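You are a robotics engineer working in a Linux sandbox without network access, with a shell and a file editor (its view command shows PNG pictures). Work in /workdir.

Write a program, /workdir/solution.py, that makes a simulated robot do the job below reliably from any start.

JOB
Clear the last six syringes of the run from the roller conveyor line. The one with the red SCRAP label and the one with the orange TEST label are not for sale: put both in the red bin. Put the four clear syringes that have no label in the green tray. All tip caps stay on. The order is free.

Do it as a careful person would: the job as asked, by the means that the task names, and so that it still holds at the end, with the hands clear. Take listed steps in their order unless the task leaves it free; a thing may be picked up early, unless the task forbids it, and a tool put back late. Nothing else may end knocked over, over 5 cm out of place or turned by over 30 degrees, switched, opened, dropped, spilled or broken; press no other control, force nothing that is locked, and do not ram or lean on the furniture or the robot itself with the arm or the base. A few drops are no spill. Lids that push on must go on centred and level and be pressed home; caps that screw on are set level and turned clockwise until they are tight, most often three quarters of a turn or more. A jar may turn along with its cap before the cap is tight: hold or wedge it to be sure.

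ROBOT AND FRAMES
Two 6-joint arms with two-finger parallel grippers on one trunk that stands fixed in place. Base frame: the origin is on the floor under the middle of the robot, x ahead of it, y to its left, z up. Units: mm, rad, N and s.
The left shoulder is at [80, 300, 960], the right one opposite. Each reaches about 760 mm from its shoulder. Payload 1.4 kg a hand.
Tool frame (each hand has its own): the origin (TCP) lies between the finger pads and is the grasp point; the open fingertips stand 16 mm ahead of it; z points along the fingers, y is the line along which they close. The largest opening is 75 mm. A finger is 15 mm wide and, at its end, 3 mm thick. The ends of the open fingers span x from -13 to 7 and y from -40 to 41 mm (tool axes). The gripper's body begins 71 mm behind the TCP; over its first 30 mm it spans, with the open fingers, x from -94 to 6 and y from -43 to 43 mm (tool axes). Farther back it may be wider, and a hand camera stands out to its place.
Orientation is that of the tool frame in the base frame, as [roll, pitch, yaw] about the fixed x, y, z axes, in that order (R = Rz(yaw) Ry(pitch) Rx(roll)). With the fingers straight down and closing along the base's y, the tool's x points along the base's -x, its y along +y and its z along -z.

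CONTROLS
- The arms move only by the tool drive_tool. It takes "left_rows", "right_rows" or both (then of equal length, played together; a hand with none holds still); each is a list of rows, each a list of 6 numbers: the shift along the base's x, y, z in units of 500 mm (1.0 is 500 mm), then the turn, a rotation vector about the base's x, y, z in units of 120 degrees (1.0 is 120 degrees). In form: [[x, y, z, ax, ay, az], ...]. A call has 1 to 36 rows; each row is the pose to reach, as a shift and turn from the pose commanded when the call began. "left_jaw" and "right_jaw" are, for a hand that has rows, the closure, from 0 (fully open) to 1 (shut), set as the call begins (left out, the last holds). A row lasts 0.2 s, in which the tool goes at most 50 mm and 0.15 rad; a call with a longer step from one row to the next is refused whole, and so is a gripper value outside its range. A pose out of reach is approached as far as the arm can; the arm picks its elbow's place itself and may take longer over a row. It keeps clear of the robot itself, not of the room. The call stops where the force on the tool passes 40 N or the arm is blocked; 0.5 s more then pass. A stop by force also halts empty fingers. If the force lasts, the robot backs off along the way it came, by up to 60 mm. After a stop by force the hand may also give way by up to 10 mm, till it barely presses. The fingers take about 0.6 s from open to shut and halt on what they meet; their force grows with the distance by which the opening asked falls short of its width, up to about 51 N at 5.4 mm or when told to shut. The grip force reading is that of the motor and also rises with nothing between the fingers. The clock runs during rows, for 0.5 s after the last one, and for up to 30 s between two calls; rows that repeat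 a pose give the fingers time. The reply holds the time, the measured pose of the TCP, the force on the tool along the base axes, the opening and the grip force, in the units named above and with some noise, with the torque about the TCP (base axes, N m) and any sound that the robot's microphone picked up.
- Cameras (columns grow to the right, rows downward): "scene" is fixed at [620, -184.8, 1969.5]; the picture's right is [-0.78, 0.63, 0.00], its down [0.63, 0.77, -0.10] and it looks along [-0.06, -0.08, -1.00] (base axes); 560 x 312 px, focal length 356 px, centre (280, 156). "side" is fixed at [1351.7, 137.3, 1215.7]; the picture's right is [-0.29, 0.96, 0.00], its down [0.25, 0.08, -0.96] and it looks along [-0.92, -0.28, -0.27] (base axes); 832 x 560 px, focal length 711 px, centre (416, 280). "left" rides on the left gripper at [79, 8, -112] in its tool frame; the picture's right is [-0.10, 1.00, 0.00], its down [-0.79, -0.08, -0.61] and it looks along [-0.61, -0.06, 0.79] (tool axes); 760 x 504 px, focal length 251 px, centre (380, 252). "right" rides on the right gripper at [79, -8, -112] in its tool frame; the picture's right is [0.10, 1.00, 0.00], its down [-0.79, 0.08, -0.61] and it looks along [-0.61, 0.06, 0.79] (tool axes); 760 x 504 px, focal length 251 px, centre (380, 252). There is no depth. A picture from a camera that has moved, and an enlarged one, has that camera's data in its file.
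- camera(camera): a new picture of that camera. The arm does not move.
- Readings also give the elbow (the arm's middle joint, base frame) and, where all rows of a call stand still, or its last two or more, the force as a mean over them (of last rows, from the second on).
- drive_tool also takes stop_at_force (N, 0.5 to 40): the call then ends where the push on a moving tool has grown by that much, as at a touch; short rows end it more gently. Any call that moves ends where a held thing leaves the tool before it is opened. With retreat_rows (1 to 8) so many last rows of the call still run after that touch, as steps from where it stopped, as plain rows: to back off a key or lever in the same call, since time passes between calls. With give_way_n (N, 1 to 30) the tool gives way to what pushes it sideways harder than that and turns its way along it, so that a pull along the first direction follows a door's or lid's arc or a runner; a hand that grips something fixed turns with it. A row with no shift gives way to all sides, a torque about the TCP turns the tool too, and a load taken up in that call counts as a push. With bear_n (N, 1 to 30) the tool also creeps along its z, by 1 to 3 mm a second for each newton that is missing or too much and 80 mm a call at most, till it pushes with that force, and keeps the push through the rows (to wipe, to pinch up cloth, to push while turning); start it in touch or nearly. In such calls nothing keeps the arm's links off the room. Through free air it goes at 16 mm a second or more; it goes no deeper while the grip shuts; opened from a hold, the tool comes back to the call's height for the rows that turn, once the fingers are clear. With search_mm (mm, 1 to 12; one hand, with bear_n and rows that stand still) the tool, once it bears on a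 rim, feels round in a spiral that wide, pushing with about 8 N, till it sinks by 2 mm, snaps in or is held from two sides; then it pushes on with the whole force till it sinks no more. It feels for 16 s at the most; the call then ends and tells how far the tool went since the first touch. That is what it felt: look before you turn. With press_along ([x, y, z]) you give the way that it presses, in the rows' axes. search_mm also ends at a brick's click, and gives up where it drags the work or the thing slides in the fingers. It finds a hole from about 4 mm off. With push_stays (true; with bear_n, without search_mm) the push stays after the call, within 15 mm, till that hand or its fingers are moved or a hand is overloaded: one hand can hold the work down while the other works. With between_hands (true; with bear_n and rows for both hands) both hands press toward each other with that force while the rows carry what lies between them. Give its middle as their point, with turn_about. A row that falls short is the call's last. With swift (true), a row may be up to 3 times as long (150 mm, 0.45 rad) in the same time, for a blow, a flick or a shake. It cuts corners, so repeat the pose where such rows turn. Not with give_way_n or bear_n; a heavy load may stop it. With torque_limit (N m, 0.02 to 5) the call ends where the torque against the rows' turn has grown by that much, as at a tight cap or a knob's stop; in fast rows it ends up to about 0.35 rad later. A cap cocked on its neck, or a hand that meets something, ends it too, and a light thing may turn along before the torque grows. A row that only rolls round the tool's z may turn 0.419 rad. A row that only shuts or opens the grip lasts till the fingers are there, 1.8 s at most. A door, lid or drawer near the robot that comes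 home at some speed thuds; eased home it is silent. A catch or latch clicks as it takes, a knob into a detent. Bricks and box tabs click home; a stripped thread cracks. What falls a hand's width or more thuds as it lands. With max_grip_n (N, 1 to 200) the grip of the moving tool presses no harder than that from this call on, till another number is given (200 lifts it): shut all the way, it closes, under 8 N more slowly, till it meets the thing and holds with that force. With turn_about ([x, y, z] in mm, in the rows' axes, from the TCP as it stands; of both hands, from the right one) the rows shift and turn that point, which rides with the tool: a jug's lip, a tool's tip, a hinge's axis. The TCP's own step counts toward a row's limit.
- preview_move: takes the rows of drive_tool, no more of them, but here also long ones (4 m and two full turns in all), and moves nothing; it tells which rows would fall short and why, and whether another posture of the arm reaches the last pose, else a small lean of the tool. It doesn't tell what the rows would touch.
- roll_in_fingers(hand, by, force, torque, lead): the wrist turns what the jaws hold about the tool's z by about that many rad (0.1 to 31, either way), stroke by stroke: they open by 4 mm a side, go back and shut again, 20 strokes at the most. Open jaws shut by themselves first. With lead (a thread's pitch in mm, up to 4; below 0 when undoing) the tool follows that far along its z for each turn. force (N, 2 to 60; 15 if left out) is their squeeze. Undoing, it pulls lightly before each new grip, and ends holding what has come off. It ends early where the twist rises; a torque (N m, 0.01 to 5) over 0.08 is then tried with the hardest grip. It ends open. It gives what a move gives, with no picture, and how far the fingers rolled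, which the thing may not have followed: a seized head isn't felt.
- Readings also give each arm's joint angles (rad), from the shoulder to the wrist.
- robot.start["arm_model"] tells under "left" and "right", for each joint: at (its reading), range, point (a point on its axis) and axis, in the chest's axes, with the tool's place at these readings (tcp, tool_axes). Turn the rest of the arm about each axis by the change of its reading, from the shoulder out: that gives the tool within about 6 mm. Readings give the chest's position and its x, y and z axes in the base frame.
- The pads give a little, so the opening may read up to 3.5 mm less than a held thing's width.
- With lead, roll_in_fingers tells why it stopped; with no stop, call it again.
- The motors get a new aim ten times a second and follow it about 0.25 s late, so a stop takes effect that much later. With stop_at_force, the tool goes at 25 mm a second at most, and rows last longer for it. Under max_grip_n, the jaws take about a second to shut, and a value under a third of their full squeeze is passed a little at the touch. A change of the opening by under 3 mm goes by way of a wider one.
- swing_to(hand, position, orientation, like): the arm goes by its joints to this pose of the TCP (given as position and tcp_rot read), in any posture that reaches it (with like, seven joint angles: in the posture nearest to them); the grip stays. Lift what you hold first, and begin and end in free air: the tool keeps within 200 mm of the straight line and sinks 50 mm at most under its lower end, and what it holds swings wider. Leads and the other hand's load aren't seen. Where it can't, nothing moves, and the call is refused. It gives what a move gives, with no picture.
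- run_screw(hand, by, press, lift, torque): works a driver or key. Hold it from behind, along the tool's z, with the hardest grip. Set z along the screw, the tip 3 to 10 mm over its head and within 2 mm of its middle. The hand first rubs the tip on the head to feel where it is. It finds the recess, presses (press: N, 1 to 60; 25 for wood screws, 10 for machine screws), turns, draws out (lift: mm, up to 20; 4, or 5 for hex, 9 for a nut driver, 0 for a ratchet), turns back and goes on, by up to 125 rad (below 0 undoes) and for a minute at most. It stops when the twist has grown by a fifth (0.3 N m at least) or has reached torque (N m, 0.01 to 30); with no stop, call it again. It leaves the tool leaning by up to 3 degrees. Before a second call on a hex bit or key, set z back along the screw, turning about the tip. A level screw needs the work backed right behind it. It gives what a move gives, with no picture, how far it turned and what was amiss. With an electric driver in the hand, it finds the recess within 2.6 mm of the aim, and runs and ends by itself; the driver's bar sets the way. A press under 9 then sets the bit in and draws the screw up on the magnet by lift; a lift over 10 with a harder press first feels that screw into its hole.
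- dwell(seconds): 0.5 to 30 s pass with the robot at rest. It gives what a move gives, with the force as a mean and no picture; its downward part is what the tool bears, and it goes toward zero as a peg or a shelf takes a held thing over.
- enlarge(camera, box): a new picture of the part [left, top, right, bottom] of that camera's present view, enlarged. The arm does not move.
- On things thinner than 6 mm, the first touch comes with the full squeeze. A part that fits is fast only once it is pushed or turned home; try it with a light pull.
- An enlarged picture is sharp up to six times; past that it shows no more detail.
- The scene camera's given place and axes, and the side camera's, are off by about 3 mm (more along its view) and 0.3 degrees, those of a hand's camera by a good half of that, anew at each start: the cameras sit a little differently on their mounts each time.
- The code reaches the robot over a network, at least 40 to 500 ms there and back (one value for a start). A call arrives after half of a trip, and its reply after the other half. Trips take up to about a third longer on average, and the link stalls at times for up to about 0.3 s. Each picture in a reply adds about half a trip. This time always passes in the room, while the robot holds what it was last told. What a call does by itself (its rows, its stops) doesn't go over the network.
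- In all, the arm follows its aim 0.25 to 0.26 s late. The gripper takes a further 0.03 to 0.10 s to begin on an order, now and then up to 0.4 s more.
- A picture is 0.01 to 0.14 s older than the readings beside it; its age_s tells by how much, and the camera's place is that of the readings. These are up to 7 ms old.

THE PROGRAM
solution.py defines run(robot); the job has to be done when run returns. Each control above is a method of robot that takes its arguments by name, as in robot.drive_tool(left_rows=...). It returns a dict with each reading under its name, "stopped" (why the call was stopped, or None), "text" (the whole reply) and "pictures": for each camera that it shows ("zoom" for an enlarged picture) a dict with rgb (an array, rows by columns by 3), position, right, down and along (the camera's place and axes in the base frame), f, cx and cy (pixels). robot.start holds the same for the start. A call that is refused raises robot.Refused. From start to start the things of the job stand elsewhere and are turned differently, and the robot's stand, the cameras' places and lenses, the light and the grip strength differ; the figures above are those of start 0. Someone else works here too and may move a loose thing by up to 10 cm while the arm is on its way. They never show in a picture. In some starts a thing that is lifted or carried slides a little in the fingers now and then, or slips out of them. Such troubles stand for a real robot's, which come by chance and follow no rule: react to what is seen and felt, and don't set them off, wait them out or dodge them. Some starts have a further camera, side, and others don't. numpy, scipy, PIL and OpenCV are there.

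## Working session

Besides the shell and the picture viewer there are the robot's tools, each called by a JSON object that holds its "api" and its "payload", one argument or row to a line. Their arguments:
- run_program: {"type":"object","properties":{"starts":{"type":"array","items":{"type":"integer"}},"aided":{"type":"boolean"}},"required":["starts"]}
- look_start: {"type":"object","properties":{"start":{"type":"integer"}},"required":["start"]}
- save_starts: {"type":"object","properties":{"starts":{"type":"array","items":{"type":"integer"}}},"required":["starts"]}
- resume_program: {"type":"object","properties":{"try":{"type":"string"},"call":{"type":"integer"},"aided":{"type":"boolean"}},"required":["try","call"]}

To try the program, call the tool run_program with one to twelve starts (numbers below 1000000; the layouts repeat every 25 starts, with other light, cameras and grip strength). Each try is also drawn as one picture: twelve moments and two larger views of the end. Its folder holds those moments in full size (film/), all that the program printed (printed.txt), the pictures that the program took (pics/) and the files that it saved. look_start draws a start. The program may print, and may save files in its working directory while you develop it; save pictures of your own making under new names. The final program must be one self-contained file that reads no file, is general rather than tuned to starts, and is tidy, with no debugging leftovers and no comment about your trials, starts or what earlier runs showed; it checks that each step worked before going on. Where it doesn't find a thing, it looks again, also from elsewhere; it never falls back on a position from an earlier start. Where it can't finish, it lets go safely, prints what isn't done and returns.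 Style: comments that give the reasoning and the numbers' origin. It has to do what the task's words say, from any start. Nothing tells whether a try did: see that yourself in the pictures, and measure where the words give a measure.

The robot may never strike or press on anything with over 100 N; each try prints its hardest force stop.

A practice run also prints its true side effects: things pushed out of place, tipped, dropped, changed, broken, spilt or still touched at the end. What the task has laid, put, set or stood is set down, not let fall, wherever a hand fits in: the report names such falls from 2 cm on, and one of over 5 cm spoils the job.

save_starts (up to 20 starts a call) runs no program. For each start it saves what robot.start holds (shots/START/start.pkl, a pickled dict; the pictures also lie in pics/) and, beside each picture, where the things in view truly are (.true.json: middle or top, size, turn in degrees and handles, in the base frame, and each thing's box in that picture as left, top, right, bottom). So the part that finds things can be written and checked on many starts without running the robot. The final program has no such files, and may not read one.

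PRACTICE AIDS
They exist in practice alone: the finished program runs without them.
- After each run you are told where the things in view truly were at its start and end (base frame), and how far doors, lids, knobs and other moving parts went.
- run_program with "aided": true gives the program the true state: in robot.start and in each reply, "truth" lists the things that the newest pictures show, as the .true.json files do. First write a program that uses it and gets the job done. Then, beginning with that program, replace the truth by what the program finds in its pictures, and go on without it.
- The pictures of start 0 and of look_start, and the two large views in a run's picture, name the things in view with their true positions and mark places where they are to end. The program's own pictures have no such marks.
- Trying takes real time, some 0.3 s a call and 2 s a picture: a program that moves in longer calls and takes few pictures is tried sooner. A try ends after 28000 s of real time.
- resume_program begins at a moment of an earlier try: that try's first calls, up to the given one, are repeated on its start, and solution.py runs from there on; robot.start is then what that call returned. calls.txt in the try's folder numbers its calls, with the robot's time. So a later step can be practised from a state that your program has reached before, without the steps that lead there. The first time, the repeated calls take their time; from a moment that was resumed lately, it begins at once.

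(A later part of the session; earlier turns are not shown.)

```bash
cd /workdir; cat src/d_cell.py src/e_survey.py
```

```text
# ---------------------------------------------------------------- what is known of the cell

@dataclass(frozen=True)
class Box:
    name: str
    size: tuple
    channel: int
    tint: float     # how far its colour channel lies above that of the grey table


TRAY = Box("green tray", TRAY_SIZE, GREEN, 0.14)
BIN = Box("red bin", BIN_SIZE, RED, 0.6)


@dataclass(eq=False)
class Syringe:
    pose: np.ndarray    # at mid-length, x toward the cap
    labelled: bool

    @property
    def box(self):
        return BIN if self.labelled else TRAY

    def coincides(self, other):
        """Whether most of this barrel lies where the other syringe is."""
        barrel = place_in(other.pose, carry(self.pose, np.outer(np.linspace(-65, 35, 11), [1, 0, 0])))
        return np.mean((abs(barrel[:, 0]) < HALF_LENGTH) & (abs(barrel[:, 1]) < 1.5 * BARREL_R)) > 0.5

    def blocks(self):
        z = self.pose[2, 3]
        return [block(self.pose, -70, 0, 5, FLANGE_R, z + FLANGE_R),
                block(self.pose, -14, 0, 52, BARREL_R, z + BARREL_R),
                block(self.pose, 56, 0, 19, 4, z + 4)]


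class Cell:
    """The conveyor's frame (x along a roller, y along the line), the boxes' poses and the syringes."""

    def __init__(self, line=None):
        self.line, self.boxes, self.syringes = line, {}, []

    @property
    def complete(self):
        return self.line is not None and len(self.boxes) == 2

    def blocks(self, without=None):
        if not self.complete:
            return [block(np.eye(4), 0, 0, 2000, 2000, TABLE_Z + BIN_SIZE[2])]
        # The rollers' crowns are left out: the fingertips are meant to touch them.
        found = [block(self.line, side * (LINE_HALF + GAP_HALF) / 2, 0, (LINE_HALF - GAP_HALF) / 2, 900, LINE_TOP)
                 for side in (-1, 1)]
        found.append(block(self.line, 0, 0, LINE_HALF, 900, ROLLER_Z - 4))
        found += [block(self.boxes[TRAY], 0, y, RIB_HALF, WALL / 2, TABLE_Z + RIB_TOP) for y in (-LANE, 0, LANE)]
        found += [wall for box, T in self.boxes.items() for wall in box_blocks(T, box.size)]
        return found + [part for s in self.syringes if s is not without for part in s.blocks()]

    def beyond(self, box, points):
        """How far points lie outside a box's walls, seen from above; negative inside."""
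        return (abs(place_in(self.boxes[box], points)[..., :2]) - np.array(box.size[:2]) / 2).max(-1)

    def box_round(self, point):
        return next((box for box in self.boxes if self.beyond(box, point) < 0), None)

    def over_line(self, points):
        return abs(place_in(self.line, points)[..., 0]) < LINE_HALF

    def within_bounds(self, points):
        """Where a syringe can have got to: the conveyor, and the table round the boxes."""
        return self.over_line(points) | (np.minimum(self.beyond(TRAY, points), self.beyond(BIN, points)) < 160)

    def in_valley(self, T):
        return bool(self.over_line(T[:3, 3])) and abs(T[2, 3] - VALLEY_Z) < 0.01

    def is_done(self, syringe):
        ends = carry(syringe.pose, np.outer([-HALF_LENGTH, HALF_LENGTH], [1, 0, 0]))
        return self.beyond(syringe.box, ends).max() < 3

    def resting(self, T, eye):
        """The pose of a syringe that is seen from `eye` as if it were at T, on what lies under it."""
        def at_height(z):
            return level(*(eye + (T[:3, 3] - eye) * (z - eye[2]) / (T[2, 3] - eye[2])), heading_of(T))

        low = at_height(TABLE_Z + WALL + LYING)
        if self.box_round(low[:3, 3]):
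            return low
        if not self.over_line(T[:3, 3]):
            return at_height(TABLE_Z + LYING)
        local = np.linalg.inv(self.line) @ at_height(VALLEY_Z)
        valley = (np.floor(local[1, 3] / PITCH) + 0.5) * PITCH
        if abs(local[1, 0]) < np.sin(8 * DEG) and abs(local[0, 3]) < GAP_HALF:
            return self.line @ level(local[0, 3], valley, VALLEY_Z - ROLLER_Z, np.pi * (local[0, 0] < 0))
        return at_height(LINE_TOP + LYING)

    def above_covers(self, edges, eye):
        """Those edges on the conveyor that its side covers do not hide from the eye."""
        points, eye = place_in(self.line, edges.points), place_in(self.line, eye)
        part = np.clip((GAP_HALF - np.sign(eye[0]) * points[:, 0]) / np.maximum(abs(eye[0] - points[:, 0]), 1), 0, 1)
        return edges.only(points[:, 2] + part * (eye[2] - points[:, 2]) > LINE_TOP - ROLLER_Z)

    def contrast(self, T):
        """The channel and gain by which a syringe at T stands out from its ground."""
        box = self.box_round(T[:3, 3])
        if box:
            return box.channel, -1.2 / box.tint
        return (LIGHT, 4.0) if self.in_valley(T) else (ANY, 3.0)

    def fit_syringe(self, view, T, mm, visible=lambda edges: edges):
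        """Fit the outline of a syringe that is expected within some `mm` of T."""
        if self.in_valley(T):
            freedom = twists([mm * T[:3, 0], min(0.2 * mm, 1.5) * T[:3, 1]])
        else:
            freedom = twists([mm * T[:3, 0], 0.6 * mm * T[:3, 1], 0.3 * mm * UP],
                             [0.6 * mm * DEG * UP, 0.4 * mm * DEG * T[:3, 1]])
        contrast = self.contrast(T)
        return fit_edges(view, lambda move: visible(outlines(view, [(syringe_solids(move @ T), *contrast)], 3)),
                         freedom, T[:3, 3])


# ---------------------------------------------------------------- finding things from above

# The part of the room that the right arm can work in, with a border (lowest and highest x, y).
AREA = np.array([[0.0, -850.0], [1000.0, 350.0]])


def sharpened(robot, picture, points, zoom=3):
    """The scene camera's picture, larger, with enlarged tiles pasted in wherever these points are."""
    size = np.array(picture["rgb"].shape[1::-1])
    whole = dict(picture, rgb=cv2.resize(picture["rgb"], None, fx=zoom, fy=zoom),
                 **{key: zoom * picture[key] for key in ("f", "cx", "cy")})
    px, tile = np.clip(View(picture).pixels(points), 0, size - 1), size // zoom
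    count = np.ptp(px, axis=0) // tile + 1
    first = ((px.min(0) + px.max(0) - count * tile) / 2).round()
    for index in np.unique(np.clip((px - first) // tile, 0, count - 1), axis=0):
        corner = np.clip(first + index * tile, 0, size - tile)
        part = robot.enlarge(camera="scene", box=[int(v) for v in (*corner, *(corner + tile))])["pictures"]["zoom"]
        scale = whole["f"] / part["f"]
        left, top = np.array([whole["cx"] - scale * part["cx"], whole["cy"] - scale * part["cy"]]) - zoom * corner
        warp = np.array([[scale, 0, left + (scale - 1) / 2], [0, scale, top + (scale - 1) / 2]])
        rgb = cv2.warpAffine(part["rgb"], warp, tuple(map(int, zoom * tile)), borderMode=cv2.BORDER_REPLICATE)
        (x0, y0), (x1, y1) = np.int32([zoom * corner, zoom * (corner + tile)])
        # Each tile has an exposure of its own.
        gain = whole["rgb"][y0:y1, x0:x1].mean((0, 1)) / rgb.mean((0, 1))
        whole["rgb"][y0:y1, x0:x1] = np.clip(rgb * gain, 0, 255)
    return View(whole)


class Plan:
    """A level plane of a view, resampled as a map: columns along x, rows along y."""

    def __init__(self, view, z, cell, area=AREA):
        self.cell = cell
        x, y = np.meshgrid(*(np.arange(low, high, cell) for low, high in area.T))
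        self.points = np.stack([x, y, np.full(x.shape, z)], -1)
        self.px, self.seen = view.pixels(self.points), view.shows(self.points)
        self.features = sample(view.features, self.px)

    def match(self, image, pattern, radius, headings):
        """How well pattern(x, y), a function of a thing's own axes, fits at each place, and at
        which of the headings it fits best there."""
        n = int(radius / self.cell)
        x, y = np.meshgrid(*[np.arange(-n, n + 1) * self.cell] * 2)
        image = np.float32(image * self.seen)
        best, best_heading = np.full(image.shape, -np.inf), np.zeros(image.shape)
        for heading in headings:
            c, s = np.cos(heading), np.sin(heading)
            kernel = np.float32(pattern(c * x + s * y, c * y - s * x))
            score = cv2.filter2D(image, -1, kernel / kernel[kernel > 0].sum(), borderType=cv2.BORDER_CONSTANT)
            best_heading[score > best] = heading
            best = np.maximum(best, score)
        return best, best_heading

    def peak(self, score, heading):
        at = np.unravel_index(score.argmax(), score.shape)
        return score[at], level(*self.points[at], heading[at])


def find_box(view, box):
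    """The pose of a box, or None: a patch of its colour and size, with none of that colour round it."""
    plan = Plan(view, TABLE_Z + 0.7 * box.size[2], 4.0)
    colour = plan.features[..., box.channel]
    colour = ramp(colour - np.median(colour[plan.seen]), 0.25 * box.tint, 0.75 * box.tint)
    # Closing bridges the syringes that may lie in it.
    colour = cv2.morphologyEx(colour, cv2.MORPH_CLOSE, cv2.getStructuringElement(cv2.MORPH_ELLIPSE, (9, 9)))

    def pattern(x, y):
        outside = np.maximum(abs(x) - box.size[0] / 2, abs(y) - box.size[1] / 2)
        return (outside < 0) - 1.0 * ((outside >= 0) & (outside < 24))

    score, T = plan.peak(*plan.match(colour, pattern, 150, np.arange(0, 180, 5) * DEG))
    T[2, 3] = TABLE_Z
    fit = fit_edges(view, lambda move: box_edges(view, move @ T, box, 4),
                    twists(8 * T[:3, :2].T, [5 * DEG * UP]), T[:3, 3])
    return fit.move @ T if score > 0.4 and fit.support > 0.45 else None


def find_line(view, near):
    """The frame of the conveyor by the point `near`, or None. Eleven rollers in a row, blue with
    dark gaps, are matched; nothing else in the room has their pitch."""
    plan = Plan(view, ROLLER_Z + 3, 3.0)
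    blueness = plan.features[..., BLUE] - plan.features[..., LIGHT]
    stripes = np.clip(blueness - np.median(blueness[plan.seen]), 0, 0.4)

    def pattern(x, y):
        return np.cos(2 * np.pi * y / PITCH) * (abs(x) < ROLLER_HALF) * (abs(y) < 5.5 * PITCH)

    score, T = plan.peak(*plan.match(stripes, pattern, 185, np.arange(0, 180, 2) * DEG))
    T[2, 3] = ROLLER_Z
    # Follow the rollers there in steps, so that the error of the heading cannot add up.
    goal = round(place_in(T, near)[1] / PITCH)
    for step in (0, goal // 2, goal - goal // 2):
        T = T @ level(0, step * PITCH, 0, 0)
        fit = fit_edges(view, lambda move: outlines(view, rollers(move @ T, -10, 10), 4),
                        twists([9 * T[:3, 0], 5 * T[:3, 1]], [1.5 * DEG * UP]), T[:3, 3])
        T = fit.move @ T
    return T if score > 0.025 and fit.support > 0.3 else None


def standing_out(view, cell, before):
    """For each pixel, from 0 to 1, how far it stands out as a syringe would: light on the rollers,
    colourless in a box, and elsewhere different from an earlier view of the cell (if any)."""
    band = carry(cell.line, np.array([(x, y, VALLEY_Z - ROLLER_Z) for x in (-GAP_HALF, GAP_HALF) for y in (-700, 700)]))
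    region = painted(view, [[polyline(band[[0, 1, 3, 2]], 40)]] + [[box_solid(T, box)] for box, T in cell.boxes.items()])
    features, image = view.features, np.zeros(region.shape, np.float32)
    if before is not None:
        old_view, old_things = before
        # The running median takes out shadows and changes of the exposure.
        change = np.uint8(np.clip(128 + 100 * (features - old_view.features)[..., :3], 0, 255))
        change = cv2.absdiff(change, cv2.medianBlur(change, 61)).max(-1) / 100
        bare = (region == 0) & (cv2.dilate(painted(old_view, [old_things]), np.ones((7, 7))) == 0)
        image = cv2.blur(ramp(change, 0.05, 0.15), (3, 3)) * bare
    light = features[..., LIGHT][region == 1]
    image[region == 1] = ramp(light - np.median(light), 0.2, 0.55) if light.size else 0
    for number, box in enumerate(cell.boxes, 2):
        inside = cv2.erode(np.uint8(region == number), np.ones((3, 3))) > 0
        if inside.any():
            colour, light = features[..., box.channel][inside], features[..., LIGHT][inside]
            # The hand is colourless too, but dark.
            image[inside] = ramp(colour / np.percentile(colour, 75), 0.65, 0.25) * ramp(light - np.median(light), -0.7, -0.45)
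    return np.float32(image)


def spot_syringes(view, cell, before, foot):
    """Scores and rough poses of what looks like a syringe, on a plane between all their heights."""
    plan = Plan(view, 882.0, 2.0)
    image = sample(standing_out(view, cell, before), plan.px)

    def pattern(x, y):
        radius = np.select([x < -HALF_LENGTH, x < -65, x < 35, x < HALF_LENGTH], [-5, FLANGE_R, BARREL_R, 4], -5)
        return np.select([abs(y) < radius, (abs(y) < radius + 7) & (abs(x) < HALF_LENGTH + 6)], [1.0, -0.8], 0)

    score, heading = plan.match(image, pattern, 84, np.arange(0, 360, 5) * DEG)
    score *= cell.within_bounds(plan.points) & (np.linalg.norm(plan.points - foot, axis=-1) < FARTHEST)
    for _ in range(2 * COUNT):
        best, T = plan.peak(score, heading)
        if best < 0.27:
            return
        yield best, T
        # Matches that lie along this one, or cross it, are the same syringe again.
        local = place_in(T, plan.points)
        across = abs(np.sin(heading - heading_of(T)))
        score[(abs(local[..., 0]) < 130) & (abs(local[..., 1]) < 14 + 50 * across)] = 0


def label_share(view, T):
    """The share of the barrel's middle that is red or orange."""
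    x, y = grid(np.arange(-32, 8, 1.5), [-5, -2.5, 0, 2.5, 5])
    points = carry(T, np.c_[x, y, np.sqrt(BARREL_R ** 2 - y ** 2)])
    return float(np.mean(sample(view.features, view.pixels(points)[None])[0, :, RED] > 0.3))


def find_syringes(view, cell, before, foot):
    """The spots at which a syringe's outline is found too, whichever way round fits better.
    Glints on the rollers and the edges of the rails pass one of the two tests, but not both."""
    for score, rough in spot_syringes(view, cell, before, foot):
        ways = [cell.resting(rough @ level(0, 0, 0, flip), view.eye) for flip in (0, np.pi)]
        fit, T = max(((cell.fit_syringe(view, T, 10), T) for T in ways), key=lambda pair: pair[0].support)
        note("spot", T[:3, 3].round(), round(heading_of(T) / DEG), "%.2f %.2f L%.2f" % (score, fit.support, label_share(view, fit.move @ T)))
        if score * fit.support > 0.24:
            T = cell.resting(fit.move @ T, view.eye)
            yield Syringe(T, label_share(view, T) > 0.15)
```

```bash
cd /workdir; cat src/f_motion.py src/g_plan.py
```

```text
# ---------------------------------------------------------------- moving the arm

# Friction holds each joint this far (rad) behind its command, in the way that it last turned;
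# fitted to commanded and read poses.
DEAD_BAND = np.array([2.0, 13.0, 7.0, 5.5, 4.5, 4.0]) / 1000


class Trouble(Exception):
    """Something is not as planned, and the cell has to be looked at again."""


class Arm:
    """The right arm. Its methods take real poses. The readings are off from those by a shift and
    by a twist; the twist comes from sagging joints and so swings round with the first joint."""

    def __init__(self, robot):
        self.robot, self.reach = robot, Reach(robot.start)
        self.shift, self.twist = np.zeros(3), np.eye(3)
        self.note(robot.start)
        self.aim, self.lag = self.reading, np.zeros(6)
        view = View(robot.start["pictures"]["right"])
        self.camera = np.linalg.inv(self.reading) @ view.camera
        self.mount = self.find_mount(view)

    def find_mount(self, view):
        """How far the hand's camera sits from its given place, from where it shows the fingers."""
        def fingers(move):
            edges = outlines(view, [(hand_solids(move @ self.reading, self.width), LIGHT, -5.0)], 4)
            return edges.only(place_in(move @ self.reading, edges.points)[:, 2] > -50)

        fit = fit_edges(view, fingers, twists(2 * np.eye(3)), self.reading[:3, 3])
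        return shifted(np.eye(4), -fit.move[:3, 3] @ self.reading[:3, :3] * (fit.support > 0.4))

    def note(self, reply):
        self.reading = pose(Rotation.from_euler("xyz", reply["right_tcp_rot"]).as_matrix(), reply["right_position"])
        self.width = reply["right_width"]

    def twist_at(self, T):
        swing = about(2, self.reach.bearing(T[..., :3, 3]))
        return swing @ self.twist @ np.swapaxes(swing, -1, -2)

    @property
    def pose(self):
        return pose(self.twist_at(self.reading) @ self.reading[:3, :3], self.reading[:3, 3] + self.shift)

    def is_at(self, T):
        """Take T, as found in a picture, for the tool's real pose."""
        swing = about(2, self.reach.bearing(self.reading[:3, 3]))
        self.twist = swing.T @ T[:3, :3] @ self.reading[:3, :3].T @ swing
        self.shift = T[:3, 3] - self.reading[:3, 3]

    def as_read(self, T):
        return pose(np.swapaxes(self.twist_at(T), -1, -2) @ T[..., :3, :3], T[..., :3, 3] - self.shift)

    def look(self):
        """A new picture from the hand's camera; its given place is also the newest reading."""
        view = View(self.robot.camera(camera="right")["pictures"]["right"])
        self.reading = view.camera @ np.linalg.inv(self.camera)
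        self.place(view)
        return view

    def place(self, view):
        view.camera = self.pose @ self.mount @ self.camera

    def play(self, aims, step=25.0, wait=0, **options):
        """Command these poses in turn, then stay for `wait` rows. A row takes at most `step` mm and
        0.1 rad. Near full stretch a small move whips the elbow round and the hand swings far off
        its readings, so rows are shortened there, as the inverse root of the stretch left."""
        path = [self.aim]
        for aim in self.reach.leaned(np.array(aims), 2.5):
            start = path[-1]
            shift, spin = aim[:3, 3] - start[:3, 3], turn_of(aim[:3, :3] @ start[:3, :3].T)
            parts = np.linspace(0, 1, int(max(4 * np.linalg.norm(shift), 1000 * np.linalg.norm(spin))) + 2)[1:, None]
            path += list(pose(turn(parts * spin) @ start[:3, :3], start[:3, 3] + parts * shift))
        path = np.array(path)
        effort = np.max([np.linalg.norm(np.diff(path[:, :3, 3], axis=0), axis=1) / step,
                         np.linalg.norm(np.diff(path[:, :3, :3], axis=0), axis=(1, 2)) / np.sqrt(2) / 0.1,
                         50 * abs(np.diff(np.maximum(self.reach.joints(path)[1], 3) ** -0.5))], 0).cumsum()
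        marks = np.linspace(0, effort[-1], int(effort[-1]) + 2)[1:-1]
        path = path[[*np.searchsorted(effort, marks) + 1] + [-1] * (1 + wait)]
        for part in np.array_split(path, len(path) // 36 + 1):
            rows = np.c_[(part[:, :3, 3] - self.aim[:3, 3]) / 500,
                         turn_of(part[:, :3, :3] @ self.aim[:3, :3].T) / (120 * DEG)]
            reply = self.robot.drive_tool(right_rows=rows.tolist(), **options)
            self.note(reply)
            for change in np.diff(self.reach.joints(np.array([self.aim, *part]))[0], axis=0):
                self.lag = np.clip(self.lag + change, -DEAD_BAND, DEAD_BAND)
            # A call that ends early or falls short leaves the command where the tool has got to.
            self.aim = self.reading if reply["stopped"] or "out of reach" in reply["text"] else part[-1]
            if reply["stopped"]:
                raise Trouble(f"a move was stopped ({reply['stopped']})")

    def grip(self, opening):
        self.play([self.aim], wait=4, right_jaw=float(np.clip(1 - opening / 75, 0, 1)), max_grip_n=GRIP_FORCE)

    def creep(self, T):
        """A short way to a pose, to within about 2 mm. The command keeps its present lead over the
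        tool, which bears the arm's weight, and crosses the dead band of each joint that turns back."""
        goal, now, aim = self.reach.joints(np.array([*self.reach.leaned(self.as_read(T[None]), 4), self.reading, self.aim]))[0]
        lag = np.clip(self.lag + 4 * (goal - now), -DEAD_BAND, DEAD_BAND)
        change = self.reach.tool(aim + goal - now + lag - self.lag) @ np.linalg.inv(self.reach.tool(aim))
        self.play([change @ self.aim], step=10.0, wait=1)

    def rise(self, height):
        """Straight up from where the tool is, leaning no more than its reach demands."""
        self.play(self.reach.leaned(shifted(self.reading, np.outer(np.linspace(0, height, 6)[2:], UP)), 6), step=12.0)

    def angles(self, T):
        """The tool's heading (from the bearing of the arm's foot), pitch and roll: see tool_turn."""
        heading, roll, pitch = Rotation.from_matrix(T[:3, :3] @ about(0, np.pi)).as_euler("ZXY")
        return np.array([wrap(heading - self.reach.bearing(T[:3, 3])), -pitch, roll])

    def travel(self, goal, blocks, load=np.zeros((0, 3)), **options):
        """To a pose by way of free air, as low as the blocks allow for the hand and for its load
        (points in the tool frame). The tool leans outward where it could not reach otherwise."""
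        start, a, b = self.pose, self.angles(self.pose), self.angles(goal)
        n = int(max(np.linalg.norm(goal[:3, 3] - start[:3, 3]) / 20, np.abs(b - a).max() / 0.08)) + 2
        places, (heading, pitch, roll) = np.linspace(start[:3, 3], goal[:3, 3], n), np.linspace(a, b, n).T
        path = pose(tool_turn(heading + self.reach.bearing(places), pitch, roll), places)
        points = np.concatenate([hand_points(self.width), load])
        for _ in range(2):
            read = self.reach.leaned(self.as_read(path), SLACK)
            leaned = pose(self.twist_at(path) @ read[:, :3, :3], path[:, :3, 3])
            lift = np.maximum(lift_needed(carry(leaned, points), TRAVEL_GAP, blocks), 0)
            # Rise early and sink late, at no more than 15 mm a row.
            apart = abs(np.subtract.outer(np.arange(n), np.arange(n)))
            path[:, 2, 3] += (lift - 15 * np.maximum(apart - 1, 0)).max(1)
        self.play(self.reach.leaned(self.as_read(path), SLACK), **options)


# ---------------------------------------------------------------- choosing grasps and releases

@dataclass(frozen=True)
class Pinch:
    opening: float      # on the way down
    depth: float        # of the fingertips below the barrel's axis
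    press: float        # how far beyond that they are commanded


# In a valley the fingertips can get no lower than the crowns of the two rollers, so they are set
# down on these. Elsewhere they stop half way to the floor, and fit between the tray's ribs.
IN_VALLEY, ON_FLAT = Pinch(34.0, 1.5, 7.0), Pinch(25.0, 5.0, 0.0)
LET_GO_OPENING = 25.0   # 3.5 mm a side off the barrel
HOVER = 45.0            # mm over a grasp, from where the hand's camera checks it
LOAD = np.concatenate([revolved(np.eye(4), [(x, r)])[::3] for x, r in
                       [(-75, 12), (-67, FLANGE_R)] + [(x, BARREL_R) for x in (-50, -30, -10, 10, 30)]
                       + [(x, 4) for x in (45, 60, 75)]])


def spots_in(cell, box, foot):
    """Poses in which a syringe may be laid into a box, and what each costs. The side away from
    the arm's foot is filled first, so that the leaning hand need not reach over the others."""
    T = cell.boxes[box]
    if box is TRAY:
        # The outer lanes are aimed at 2 mm inward, to give the flange as much room as the barrel.
        x, y, heading = grid([0], [-1.5 * LANE + 2, -0.5 * LANE, 0.5 * LANE, 1.5 * LANE - 2], [0, np.pi])
    else:
        x, y, heading, flip = grid([-5, 0, 5], np.arange(-37.5, 38, 7.5), np.arange(-30, 31, 6) * DEG, [0, np.pi])
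        heading = heading + flip
    spots = level(x, y, WALL + LYING, heading)
    room = np.array(box.size[:2]) / 2 - WALL - abs(carry(spots, LOAD)[..., :2]).max(1)
    fits = room.min(1) > (8 if box is BIN else 0)
    spots, room = T @ spots[fits], room[fits]
    cost = -0.03 * np.linalg.norm(spots[:, :3, 3] - foot, axis=1)
    for other in cell.syringes:
        cost += 30 * (np.linalg.norm(spots[:, :2, 3] - other.pose[:2, 3], axis=1) < 0.6 * LANE)
    if box is BIN:
        cost += 0.7 * np.maximum(14 - room, 0).sum(1) + 10 * abs(np.sin(heading_of(spots) - heading_of(T)))
    return spots, cost - cost.min()


def pinches(facing, along, pitch, depth):
    """Tool poses in the frame of a syringe, with the fingertips' lowest corner `depth` mm below
    its axis and `along` mm from its middle."""
    R = tool_turn(facing, pitch, 0)
    corner = TIP + np.multiply.outer(-np.sign(pitch), [FINGER_FRONT[-1], 0, 0])
    return pose(R, np.stack(np.broadcast_arrays(along, 0, -depth), -1) - np.einsum("nij,nj->ni", R, corner))


def rolled(syringes, holds, rolls):
    """Tool poses for every syringe pose, hold and roll about the syringe's axis, in that order."""
    return syringes[:, None, None] @ pose(about(0, rolls), np.zeros(3)) @ holds[:, None]


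def reach_cost(arm, tools, rise):
    """Small for poses that are well within reach, also `rise` mm higher; infinite out of reach."""
    slack = np.minimum(*(arm.reach.slack(arm.as_read(shifted(tools, up * UP))) for up in (0, rise)))
    return np.where(slack > 4, 0.5 * np.maximum(SLACK + 6 - slack, 0) + 40 / np.maximum(slack, 4), np.inf)


def clearance(tools, opening, blocks, at_tips):
    """How far tool poses must rise for the hand to be clear, by `at_tips` mm at the fingertips.
    The tool's turn is known to a few degrees, so the margin grows with the distance from them."""
    points = hand_points(opening)
    margin = at_tips + 0.06 * np.linalg.norm(points - TIP, axis=1)
    return np.concatenate([lift_needed(carry(part, points), margin, blocks)
                           for part in np.array_split(tools, len(tools) // 2000 + 1)])


def releases(arm, cell, box, holds, near=None):
    """For each hold, the best way to lay its syringe into the box: cost, tool pose and spot.
    The cost is mostly the height in mm from which the syringe has to be let go; if the hand is
    already there, the way from its pose `near` counts too."""
    spots, spot_cost = spots_in(cell, box, arm.reach.foot)
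    rolls = np.arange(-48, 49, 6) * DEG
    tools = rolled(spots, holds, rolls)
    cost = reach_cost(arm, tools, box.size[2] + TRAVEL_GAP) + spot_cost[:, None, None] + 6 * rolls ** 2
    if near is not None:
        cost += 0.05 * np.linalg.norm(tools[..., :2, 3] - near[:2, 3], axis=-1)
        cost += 4 * np.linalg.norm(tools[..., :3, :3] - near[:3, :3], axis=(-2, -1))
    middle = cell.boxes[box][:2, 3]
    blocks = [b for b in cell.blocks() if np.hypot(*(b[:2] - middle)) < 300 + max(b[3:5])]
    lift = np.zeros(cost.shape) + lift_needed(carry(spots, LOAD), 2.0, blocks)[:, None, None]
    # Only the promising poses are worth the test of the whole hand. The fingertips must stay over
    # the tray's ribs: opened within a lane, they would wedge there and lift the tray.
    fair = cost + lift < (cost + lift).min((0, 2), keepdims=True) + 45
    lift[fair] = np.maximum(lift[fair], clearance(tools[fair], LET_GO_OPENING, blocks, 3.5))
    cost = np.where(fair, cost + lift + 2 * np.maximum(lift - 14, 0), np.inf)
    choices = []
    for hold in range(len(holds)):
        spot, roll = np.unravel_index(cost[:, hold].argmin(), cost[:, hold].shape)
        choices.append((cost[spot, hold, roll], shifted(tools[spot, hold, roll], lift[spot, hold, roll] * UP), spots[spot]))
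    return choices


def choose_grasp(arm, cell, syringe, pinch):
    """The tool pose for picking a syringe up, in its frame. The pitch stays in the hold and decides how the
    hand can lean in the box, so grasp and release are chosen together. Roll costs much: with
    it the lower finger meets its roller before the pads are past the barrel's widest part."""
    facing, along, pitch = grid([0, np.pi], [-30, -15, 0, 12, 22], np.arange(-45, 21, 7.5) * DEG)
    holds, rolls = pinches(facing, along, pitch, pinch.depth), np.arange(-40, 41, 2.5) * DEG
    tools = rolled(syringe.pose[None], holds, rolls)[0]
    cost = reach_cost(arm, tools, 20) + 2.5 * abs(rolls) / DEG
    cost += (0.004 * (along + 10) ** 2 + 16 * (pitch + 15 * DEG) ** 2)[:, None]
    able = np.isfinite(cost)
    hindered = np.maximum(clearance(tools[able], pinch.opening, cell.blocks(syringe), -0.5), 0)
    cost[able] += np.where(hindered < 12, 10 * hindered, np.inf)
    best = np.argsort(cost.min(1))[:20]
    best = best[np.isfinite(cost.min(1)[best])]
    if not len(best):
        raise Trouble("the fingers cannot get at a syringe")
    total = cost.min(1)[best] + [min(choice[0], 500) for choice in releases(arm, cell, syringe.box, holds[best])]
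    hold = best[total.argmin()]
    return np.linalg.inv(syringe.pose) @ tools[hold, cost[hold].argmin()]
```

```bash
cd /workdir; cat src/h_job.py; cat dev.py
```

```text
# ---------------------------------------------------------------- the job

LINE = "conveyor"
# Places from the arm's foot at which the folded arm hides nothing of the work from above.
PARKS = ([180, 100], [150, 190])


class Job:
    def __init__(self, robot):
        self.robot, self.arm, self.cell = robot, Arm(robot), Cell()
        self.held = None        # the syringe in the fingers; its pose is where it was picked up
        self.hold = None        # the tool's pose in the frame of that syringe
        self.errors = {}        # the hand's error as last measured at the conveyor and at each box
        self.before = None      # the first view of the whole cell, and the things that it showed
        self.tries = []         # the places at which a syringe was reached for

    # ---- looking at the whole cell

    def folded(self, offset, z, pitch):
        place = np.append(self.arm.reach.foot[:2] + offset, z)
        return pose(tool_turn(self.arm.reach.bearing(place), pitch, 0), place)

    def scene_view(self):
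        x, y = grid(*(np.arange(low, high, 40) for low, high in AREA.T))
        points = np.c_[x, y, np.full(len(x), LINE_TOP)]
        points = points[np.linalg.norm(points - self.arm.reach.foot, axis=1) < FARTHEST + HALF_LENGTH]
        if self.cell.complete:
            points = points[self.cell.within_bounds(points)]
        return sharpened(self.robot, self.robot.camera(camera="scene")["pictures"]["scene"], points)

    def overviews(self, known):
        """Views of the cell, each from elsewhere, with the earlier view to compare it with."""
        arm = self.arm
        if self.held:
            # A syringe waits low over the place it came from, in case it slips.
            self.carry_to(shifted(self.held.pose @ self.hold, HOVER * UP), known)
            yield self.scene_view(), None
            return
        for offset in PARKS:
            arm.travel(self.folded(offset, 1020, -20 * DEG), known.blocks())
            yield self.scene_view(), self.before
        for bearing in np.array([25, -15, -55]) * DEG:
            arm.travel(self.folded(330 * np.array([np.cos(bearing), np.sin(bearing)]), 1080, -10 * DEG), [], right_jaw=0.0)
            view = arm.look()
            if self.cell.complete:
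                self.locate_hand(view, lambda move: self.landmark_edges(view, LINE, move, 12), 7, 3)
            yield view, None

    def survey(self):
        """Find the boxes and the syringes anew, and look from elsewhere while any is missing."""
        known, foot = self.cell, self.arm.reach.foot
        cell = Cell(known.line)
        for view, before in self.overviews(known):
            for box in (TRAY, BIN):
                T = None if box in cell.boxes else find_box(view, box)
                if T is not None:
                    cell.boxes[box] = T
            if cell.line is None and TRAY in cell.boxes:
                cell.line = find_line(view, (cell.boxes[TRAY][:3, 3] + foot) / 2)
            if not cell.complete:
                continue
            self.cell = cell
            for syringe in find_syringes(view, cell, before, foot):
                is_held = self.held and cell.over_line(syringe.pose[:3, 3])
                if len(cell.syringes) < COUNT and not is_held and not any(map(syringe.coincides, cell.syringes)):
                    cell.syringes.append(syringe)
            self.before = self.before or (view, [box_solid(T, box) for box, T in cell.boxes.items()]
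                                          + [solid for s in cell.syringes for solid in syringe_solids(s.pose)])
            note("survey", len(cell.syringes), [(*T[:2, 3].round().tolist(), round(heading_of(T) / DEG)) for T in cell.boxes.values()])
            if len(cell.syringes) == COUNT:
                break
        if not cell.complete:
            raise Trouble("the conveyor, the tray or the bin was not found")

    # ---- looking with the hand's camera

    def load(self):
        return carry(np.linalg.inv(self.hold), LOAD) if self.held else np.zeros((0, 3))

    def visible_in(self, view, with_load=True):
        """A filter that drops the edges which the hand or its load may cover."""
        solids = hand_solids(self.arm.pose, self.arm.width)
        if with_load and self.held:
            solids += syringe_solids(self.arm.pose @ np.linalg.inv(self.hold))
        covered = cv2.dilate(painted(view, [solids]), np.ones((7, 7)))
        return lambda edges: edges and edges.only(look_up(covered, view.pixels(edges.points)) == 0)

    def landmark_edges(self, view, landmark, move, spread=4):
        """The edges of a box, or of the rollers by the hand and of the syringes between them."""
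        cell, tool = self.cell, self.arm.pose[:3, 3]
        if landmark is not LINE:
            return box_edges(view, move @ cell.boxes[landmark], landmark)
        middle = round(place_in(cell.line, tool)[1] / PITCH)
        near = [s for s in cell.syringes if cell.in_valley(s.pose)
                and abs(place_in(cell.line, s.pose[:3, 3])[1] / PITCH - middle) < spread + 1]
        edges = outlines(view, rollers(move @ cell.line, middle - spread, middle + spread)
                         + [(syringe_solids(move @ s.pose), LIGHT, 4.0) for s in near])
        return edges and Cell(move @ cell.line).above_covers(edges, view.eye)

    def locate_hand(self, view, edges_at, mm, degrees):
        """Correct the hand's pose by things whose places are known; tells whether they were found."""
        visible = self.visible_in(view)
        freedom = twists(mm * np.eye(3), degrees * DEG * np.eye(3))
        fit = fit_edges(view, lambda move: visible(edges_at(move)), freedom, self.arm.pose[:3, 3])
        if fit.support < 0.55:
            return False
        self.arm.is_at(np.linalg.inv(fit.move) @ self.arm.pose)
        self.arm.place(view)
        return True

    def sight(self, landmark, rough=False, needed=True):
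        """Find the hand by the conveyor or a box. After a long move it may be off by some 7 mm
        and 3 degrees, after a short one by a third of that."""
        view = self.arm.look()
        if self.locate_hand(view, lambda move: self.landmark_edges(view, landmark, move), *((7, 3) if rough else (2.5, 1))):
            self.errors[landmark] = self.arm.shift, self.arm.twist
        elif needed:
            raise Trouble(f"the {getattr(landmark, 'name', landmark)} does not look as expected")
        return view

    def expect_error_of(self, landmark):
        self.arm.shift, self.arm.twist = self.errors.get(landmark, (self.arm.shift, self.arm.twist))

    def sight_syringe(self, view, syringe, mm):
        fit = self.cell.fit_syringe(view, syringe.pose, mm, self.visible_in(view))
        if fit.support < 0.55:
            raise Trouble("a syringe is not where it was")
        syringe.pose = fit.move @ syringe.pose

    def sight_load(self, view):
        """Measure how the syringe sits in the fingers; it can slide and swivel between the pads."""
        self.check_grip()
        tool, visible = self.arm.pose, self.visible_in(view, with_load=False)
        T = tool @ np.linalg.inv(self.hold)
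        freedom = twists([8 * T[:3, 0], 2 * T[:3, 2], 0.7 * tool[:3, 1]], [6 * DEG * tool[:3, 1], DEG * T[:3, 2]])
        close, wide = (fit_edges(view, lambda move: visible(outlines(view, [(syringe_solids(move @ T), ANY, 3.5)], 3)),
                                 share * freedom, carry(tool, TIP[None])[0]) for share in (0.25, 1))
        # Seen almost end on, a slide and a swivel look alike; a big change needs better evidence.
        fit = wide if wide.support > close.support + 0.05 else close
        if fit.support < 0.6:
            raise Trouble("the syringe sits askew in the fingers")
        self.hold = np.linalg.inv(fit.move @ T) @ tool

    # ---- moving a syringe

    def has_barrel(self):
        """The barrel is 18 mm thick and the pads give a little; cap and flange read otherwise."""
        return 13 < self.arm.width < 19.5

    def check_grip(self):
        if not self.has_barrel():
            raise Trouble("the barrel is not between the fingers")

    def pick(self, syringe):
        arm, cell = self.arm, self.cell
        place = syringe.pose[:3, 3]
        landmark = LINE if cell.over_line(place) else min(cell.boxes, key=lambda box: cell.beyond(box, place))
        in_valley = cell.in_valley(syringe.pose)
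        pinch = IN_VALLEY if in_valley else ON_FLAT

        def over(height):
            return shifted(syringe.pose @ grasp, height * UP)

        self.expect_error_of(landmark)
        grasp = choose_grasp(arm, cell, syringe, pinch)
        arm.travel(over(HOVER), cell.blocks(), right_jaw=1 - pinch.opening / 75)
        view = self.sight(landmark, rough=True, needed=in_valley)
        self.sight_syringe(view, syringe, 8)
        note("label", syringe.labelled, round(label_share(view, syringe.pose), 2))
        if arm.reach.slack(arm.as_read(over(20))) < 4:
            grasp = choose_grasp(arm, cell, syringe, pinch)
        note("grasp", (arm.angles(over(0)) / DEG).round(), grasp[0, 3].round(), arm.reach.slack(arm.as_read(over(0))).round())
        arm.play([arm.as_read(over(28))])
        # The fingertips pass the barrel with 3 to 8 mm to spare, so they must be within 3 mm.
        for height in (20, 16, 13):
            arm.creep(over(height))
            self.sight_syringe(self.sight(landmark, needed=in_valley), syringe, 3)
            if abs(place_in(over(height), arm.pose[:3, 3])[1]) < 3:
                break
        arm.creep(over(9))
        arm.creep(over(-pinch.press))
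        note("pressed", (arm.pose[:3, 3] - over(0)[:3, 3]).round(1))
        arm.grip(0)
        note("shut", arm.width, (arm.pose[:3, 3] - over(0)[:3, 3]).round(1))
        self.check_grip()
        # The pads centre the barrel and turn it square to them.
        local = np.linalg.inv(arm.pose) @ syringe.pose
        x = unit(local[:3, 0] * [1, 0, 1])
        y = np.array([0, -np.sign(x[0]), 0])
        self.held, self.hold = syringe, np.linalg.inv(pose(np.c_[x, y, np.cross(x, y)], local[:3, 3] * [1, 0, 1]))
        cell.syringes.remove(syringe)
        arm.rise(HOVER)
        self.sight_load(arm.look())

    def carry_to(self, goal, cell):
        """Carry the syringe along the conveyor and over the table, not across the gap to the floor.
        The hand stays higher than the bin near the boxes, since these may have been moved."""
        arm = self.arm
        blocks = cell.blocks() + [block(T, 0, 0, 200, 200, TABLE_Z + box.size[2]) for box, T in cell.boxes.items()]
        ends = [place for place in (arm.pose[:3, 3], goal[:3, 3]) if cell.over_line(place)]
        if len(ends) == 1:
            across, _, height = place_in(cell.line, ends[0])
            corner = carry(cell.line, np.array([[across, place_in(cell.line, cell.boxes[TRAY][:3, 3])[1], height]]))[0]
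            way = polyline([ends[0], corner], 10)
            way = way[np.linalg.norm((way - arm.reach.foot)[:, :2], axis=1) < 580]
            if len(way) > 3:
                on_line = arm.pose if cell.over_line(arm.pose[:3, 3]) else goal
                arm.travel(pose(on_line[:3, :3], way[-1]), cell.blocks(), self.load())
        arm.travel(goal, blocks, self.load())
        self.check_grip()

    def set_down(self, release):
        """Lower the syringe, let go and draw the hand out. The joints are soft, so a collision
        shows as a lag long before the force reading tells; short steps keep it to a few newtons."""
        arm = self.arm
        top = arm.pose[2, 3] - release[2, 3]
        for height in np.linspace(top, 0, int(top / 13) + 2)[1:]:
            arm.creep(shifted(release, height * UP))
            note("down", (arm.pose[:3, 3] - release[:3, 3] - height * UP).round(1))
            if arm.pose[2, 3] > release[2, 3] + height + 7:
                raise Trouble("something is in the way of the syringe")
        self.check_grip()
        arm.grip(LET_GO_OPENING)
        note("opened", arm.width)
        if arm.width < LET_GO_OPENING - 1.2:
            # Something holds the fingers from outside, and would be lifted along.
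            arm.grip(arm.width - 3.2)
        self.held = None
        arm.rise(top + 20)

    def put(self):
        arm, cell, box = self.arm, self.cell, self.held.box

        def plan(near=None):
            (cost, release, spot), = releases(arm, cell, box, self.hold[None], near)
            note("release", round(min(cost, 999)), ((release @ np.linalg.inv(self.hold))[:3, 3] - spot[:3, 3]).round(1), (arm.angles(release) / DEG).round(), arm.reach.slack(arm.as_read(release)).round())
            if not np.isfinite(cost):
                raise Trouble(f"the {box.name} is out of reach")
            return release

        self.expect_error_of(box)
        release = plan()
        self.carry_to(release, cell)
        self.sight_load(self.sight(box, rough=True))
        release = plan(release)
        for _ in range(3):
            # Half way through the gap over the rim, the joints already bear as they will at the end.
            arm.travel(shifted(release, 20 * UP), cell.blocks(), self.load())
            arm.creep(pose(release[:3, :3], np.append(release[:2, 3], arm.pose[2, 3] - TRAVEL_GAP / 2)))
            self.sight_load(self.sight(box))
            release = plan(release)
            if np.linalg.norm(release[:2, 3] - arm.pose[:2, 3]) < 6:
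                break
        self.set_down(release)

    def lay_back(self):
        """Return the syringe to the place it came from."""
        release = shifted(self.held.pose @ self.hold, 2 * UP)
        self.expect_error_of(LINE)
        self.carry_to(shifted(release, HOVER * UP), self.cell)
        self.sight(LINE, rough=True, needed=False)
        self.set_down(release)

    def back_off(self):
        """After a trouble: keep a syringe that is still held well, let go of anything else, and rise."""
        if not (self.held and self.has_barrel()):
            self.held = None
            self.arm.grip(max(self.arm.width + 8, LET_GO_OPENING))
        self.arm.rise(np.clip(TABLE_Z + BIN_SIZE[2] + HOVER - self.arm.pose[2, 3], 10, None))

    # ---- the whole

    def next_syringe(self):
        """The misplaced syringe to take next, or None. Those by the tray go first, so that none is
        carried over another; one that has been missed waits, and is left after four tries."""
        def tried(syringe):
            return sum(np.linalg.norm(syringe.pose[:3, 3] - place) < 15 for place in self.tries)

        cell = self.cell
        left = [s for s in cell.syringes if not cell.is_done(s) and tried(s) < 4]
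        return min(left, key=lambda s: 1000 * (tried(s) // 2) + cell.beyond(TRAY, s.pose[:3, 3]), default=None)

    def step(self):
        """Look at the cell and move one syringe; tells whether there was any to move."""
        self.survey()
        if not self.held:
            syringe = self.next_syringe()
            if syringe is None:
                return False
            self.tries.append(syringe.pose[:3, 3])
            note("---", syringe.pose[:3, 3].round(), syringe.labelled)
            self.pick(syringe)
        self.put()
        return True

    def work(self):
        troubles = 0        # in a row
        for _ in range(5 * COUNT):
            try:
                if troubles:
                    self.back_off()
                if troubles >= 3 and self.held:
                    self.lay_back()
                if troubles >= 10 or not self.step():
                    break
                troubles = 0
            except (Trouble, self.robot.Refused) as trouble:
                print(f"Looking again, since {trouble}.")
                note("TROUBLE", trouble)
                troubles += 1

    def report(self):
        for box, wanted in ((TRAY, 4), (BIN, 2)):
            there = sum(s.box is box and self.cell.is_done(s) for s in self.cell.syringes)
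            print(f"{'Done' if there == wanted else 'NOT DONE'}: {there} of {wanted} syringes seen in the {box.name}.")


def run(robot):
    job = Job(robot)
    job.work()
    job.report()

# ---- development only
import pickle, time
LOG=[]; NOTE=[]; VERB=True
def note(*a):
    print('%5.1f'%NOW[0],*a,file=open('notes.txt','a'))
    if a[0] in ('CALL',): print('%5.1f'%NOW[0],*a)
NOW=[0.0]
class Spy:
    def __init__(s,r): s.r=r; s.start=r.start; s.Refused=r.Refused; s.truth=r.start.get('truth'); s.n=0
    def __getattr__(s,name):
        def call(**kw):
            r=getattr(s.r,name)(**kw); s.n+=1
            NOW[0]=r.get('time',NOW[0])
            if r.get('truth'): s.truth=r['truth']
            e={k:v for k,v in r.items() if k!='pictures'}; e['pics']={k:{**p,'rgb':cv2.imencode('.jpg',p['rgb'],[cv2.IMWRITE_JPEG_QUALITY,95,cv2.IMWRITE_JPEG_SAMPLING_FACTOR,cv2.IMWRITE_JPEG_SAMPLING_FACTOR_444])[1]} for k,p in (r.get('pictures') or {}).items()}
            LOG.append(dict(n=s.n,name=name,kw=kw,**e))
            if r.get('stopped') or 'sound' in r.get('text','').lower() or 'hear' in r.get('text','').lower(): note('CALL',s.n,r.get('stopped'),r['text'][r['text'].find('heard'):][:60])
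            return r
        return call
_fit=fit_edges; FITS=[]
def fit_edges(view,edges_at,freedom,pivot):
    import sys
    F=_fit(view,edges_at,freedom,pivot); who=sys._getframe(1).f_code.co_name
    if who in('locate_hand','fit_syringe'): who=sys._getframe(2).f_code.co_name+'*'
    if view.rgb.shape[1]>1000 or who.startswith('<gen'):
        if not who.startswith('<gen'): note(' fit -',who,'%.2f %.2f'%(F.support,F.weakest))
        return F
    im=view.rgb.copy(); e=edges_at(F.move)
    if e is not None and len(e.points):
        for p,r in zip(view.pixels(e.points),responses(view,e,2)[:,1:4].max(1)): cv2.circle(im,tuple(np.int32(np.round(p))),1,(0,255,0) if r>.25 else (255,0,255),-1)
    txt='%s %.2f %.2f %s %s'%(who,F.support,F.weakest,(carry(F.move,pivot[None])[0]-pivot).round(1),np.degrees(turn_of(F.move[:3,:3])).round(1))
    cv2.imwrite('fit%03d.jpg'%len(FITS),cv2.putText(im[...,::-1].copy(),'%d '%len(FITS)+txt,(5,im.shape[0]-8),0,.5,(0,255,255),1)); note(' fit',len(FITS),txt); FITS.append(txt)
    return F
import copy
_look=Arm.look; JOB=[]; _init=Job.__init__
def init(s,r): JOB.append(s); _init(s,r)
def look(s):
    j=JOB[0]; v=_look(s); c=j.cell
    LOG[-1]['state']=copy.deepcopy(dict(shift=s.shift,twist=s.twist,width=s.width,hold=j.hold,held=j.held and (j.held.pose,j.held.labelled),line=c.line,boxes={b.name:T for b,T in c.boxes.items()},syr=[(y.pose,y.labelled) for y in c.syringes],fit=len(FITS))); return v
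Arm.look=look; Job.__init__=init
_run=run
def run(robot):
    robot=Spy(robot)
    try: _run(robot)
    finally: pickle.dump(dict(start={k:v for k,v in robot.start.items()},log=LOG),open('log.pkl','wb'))
```

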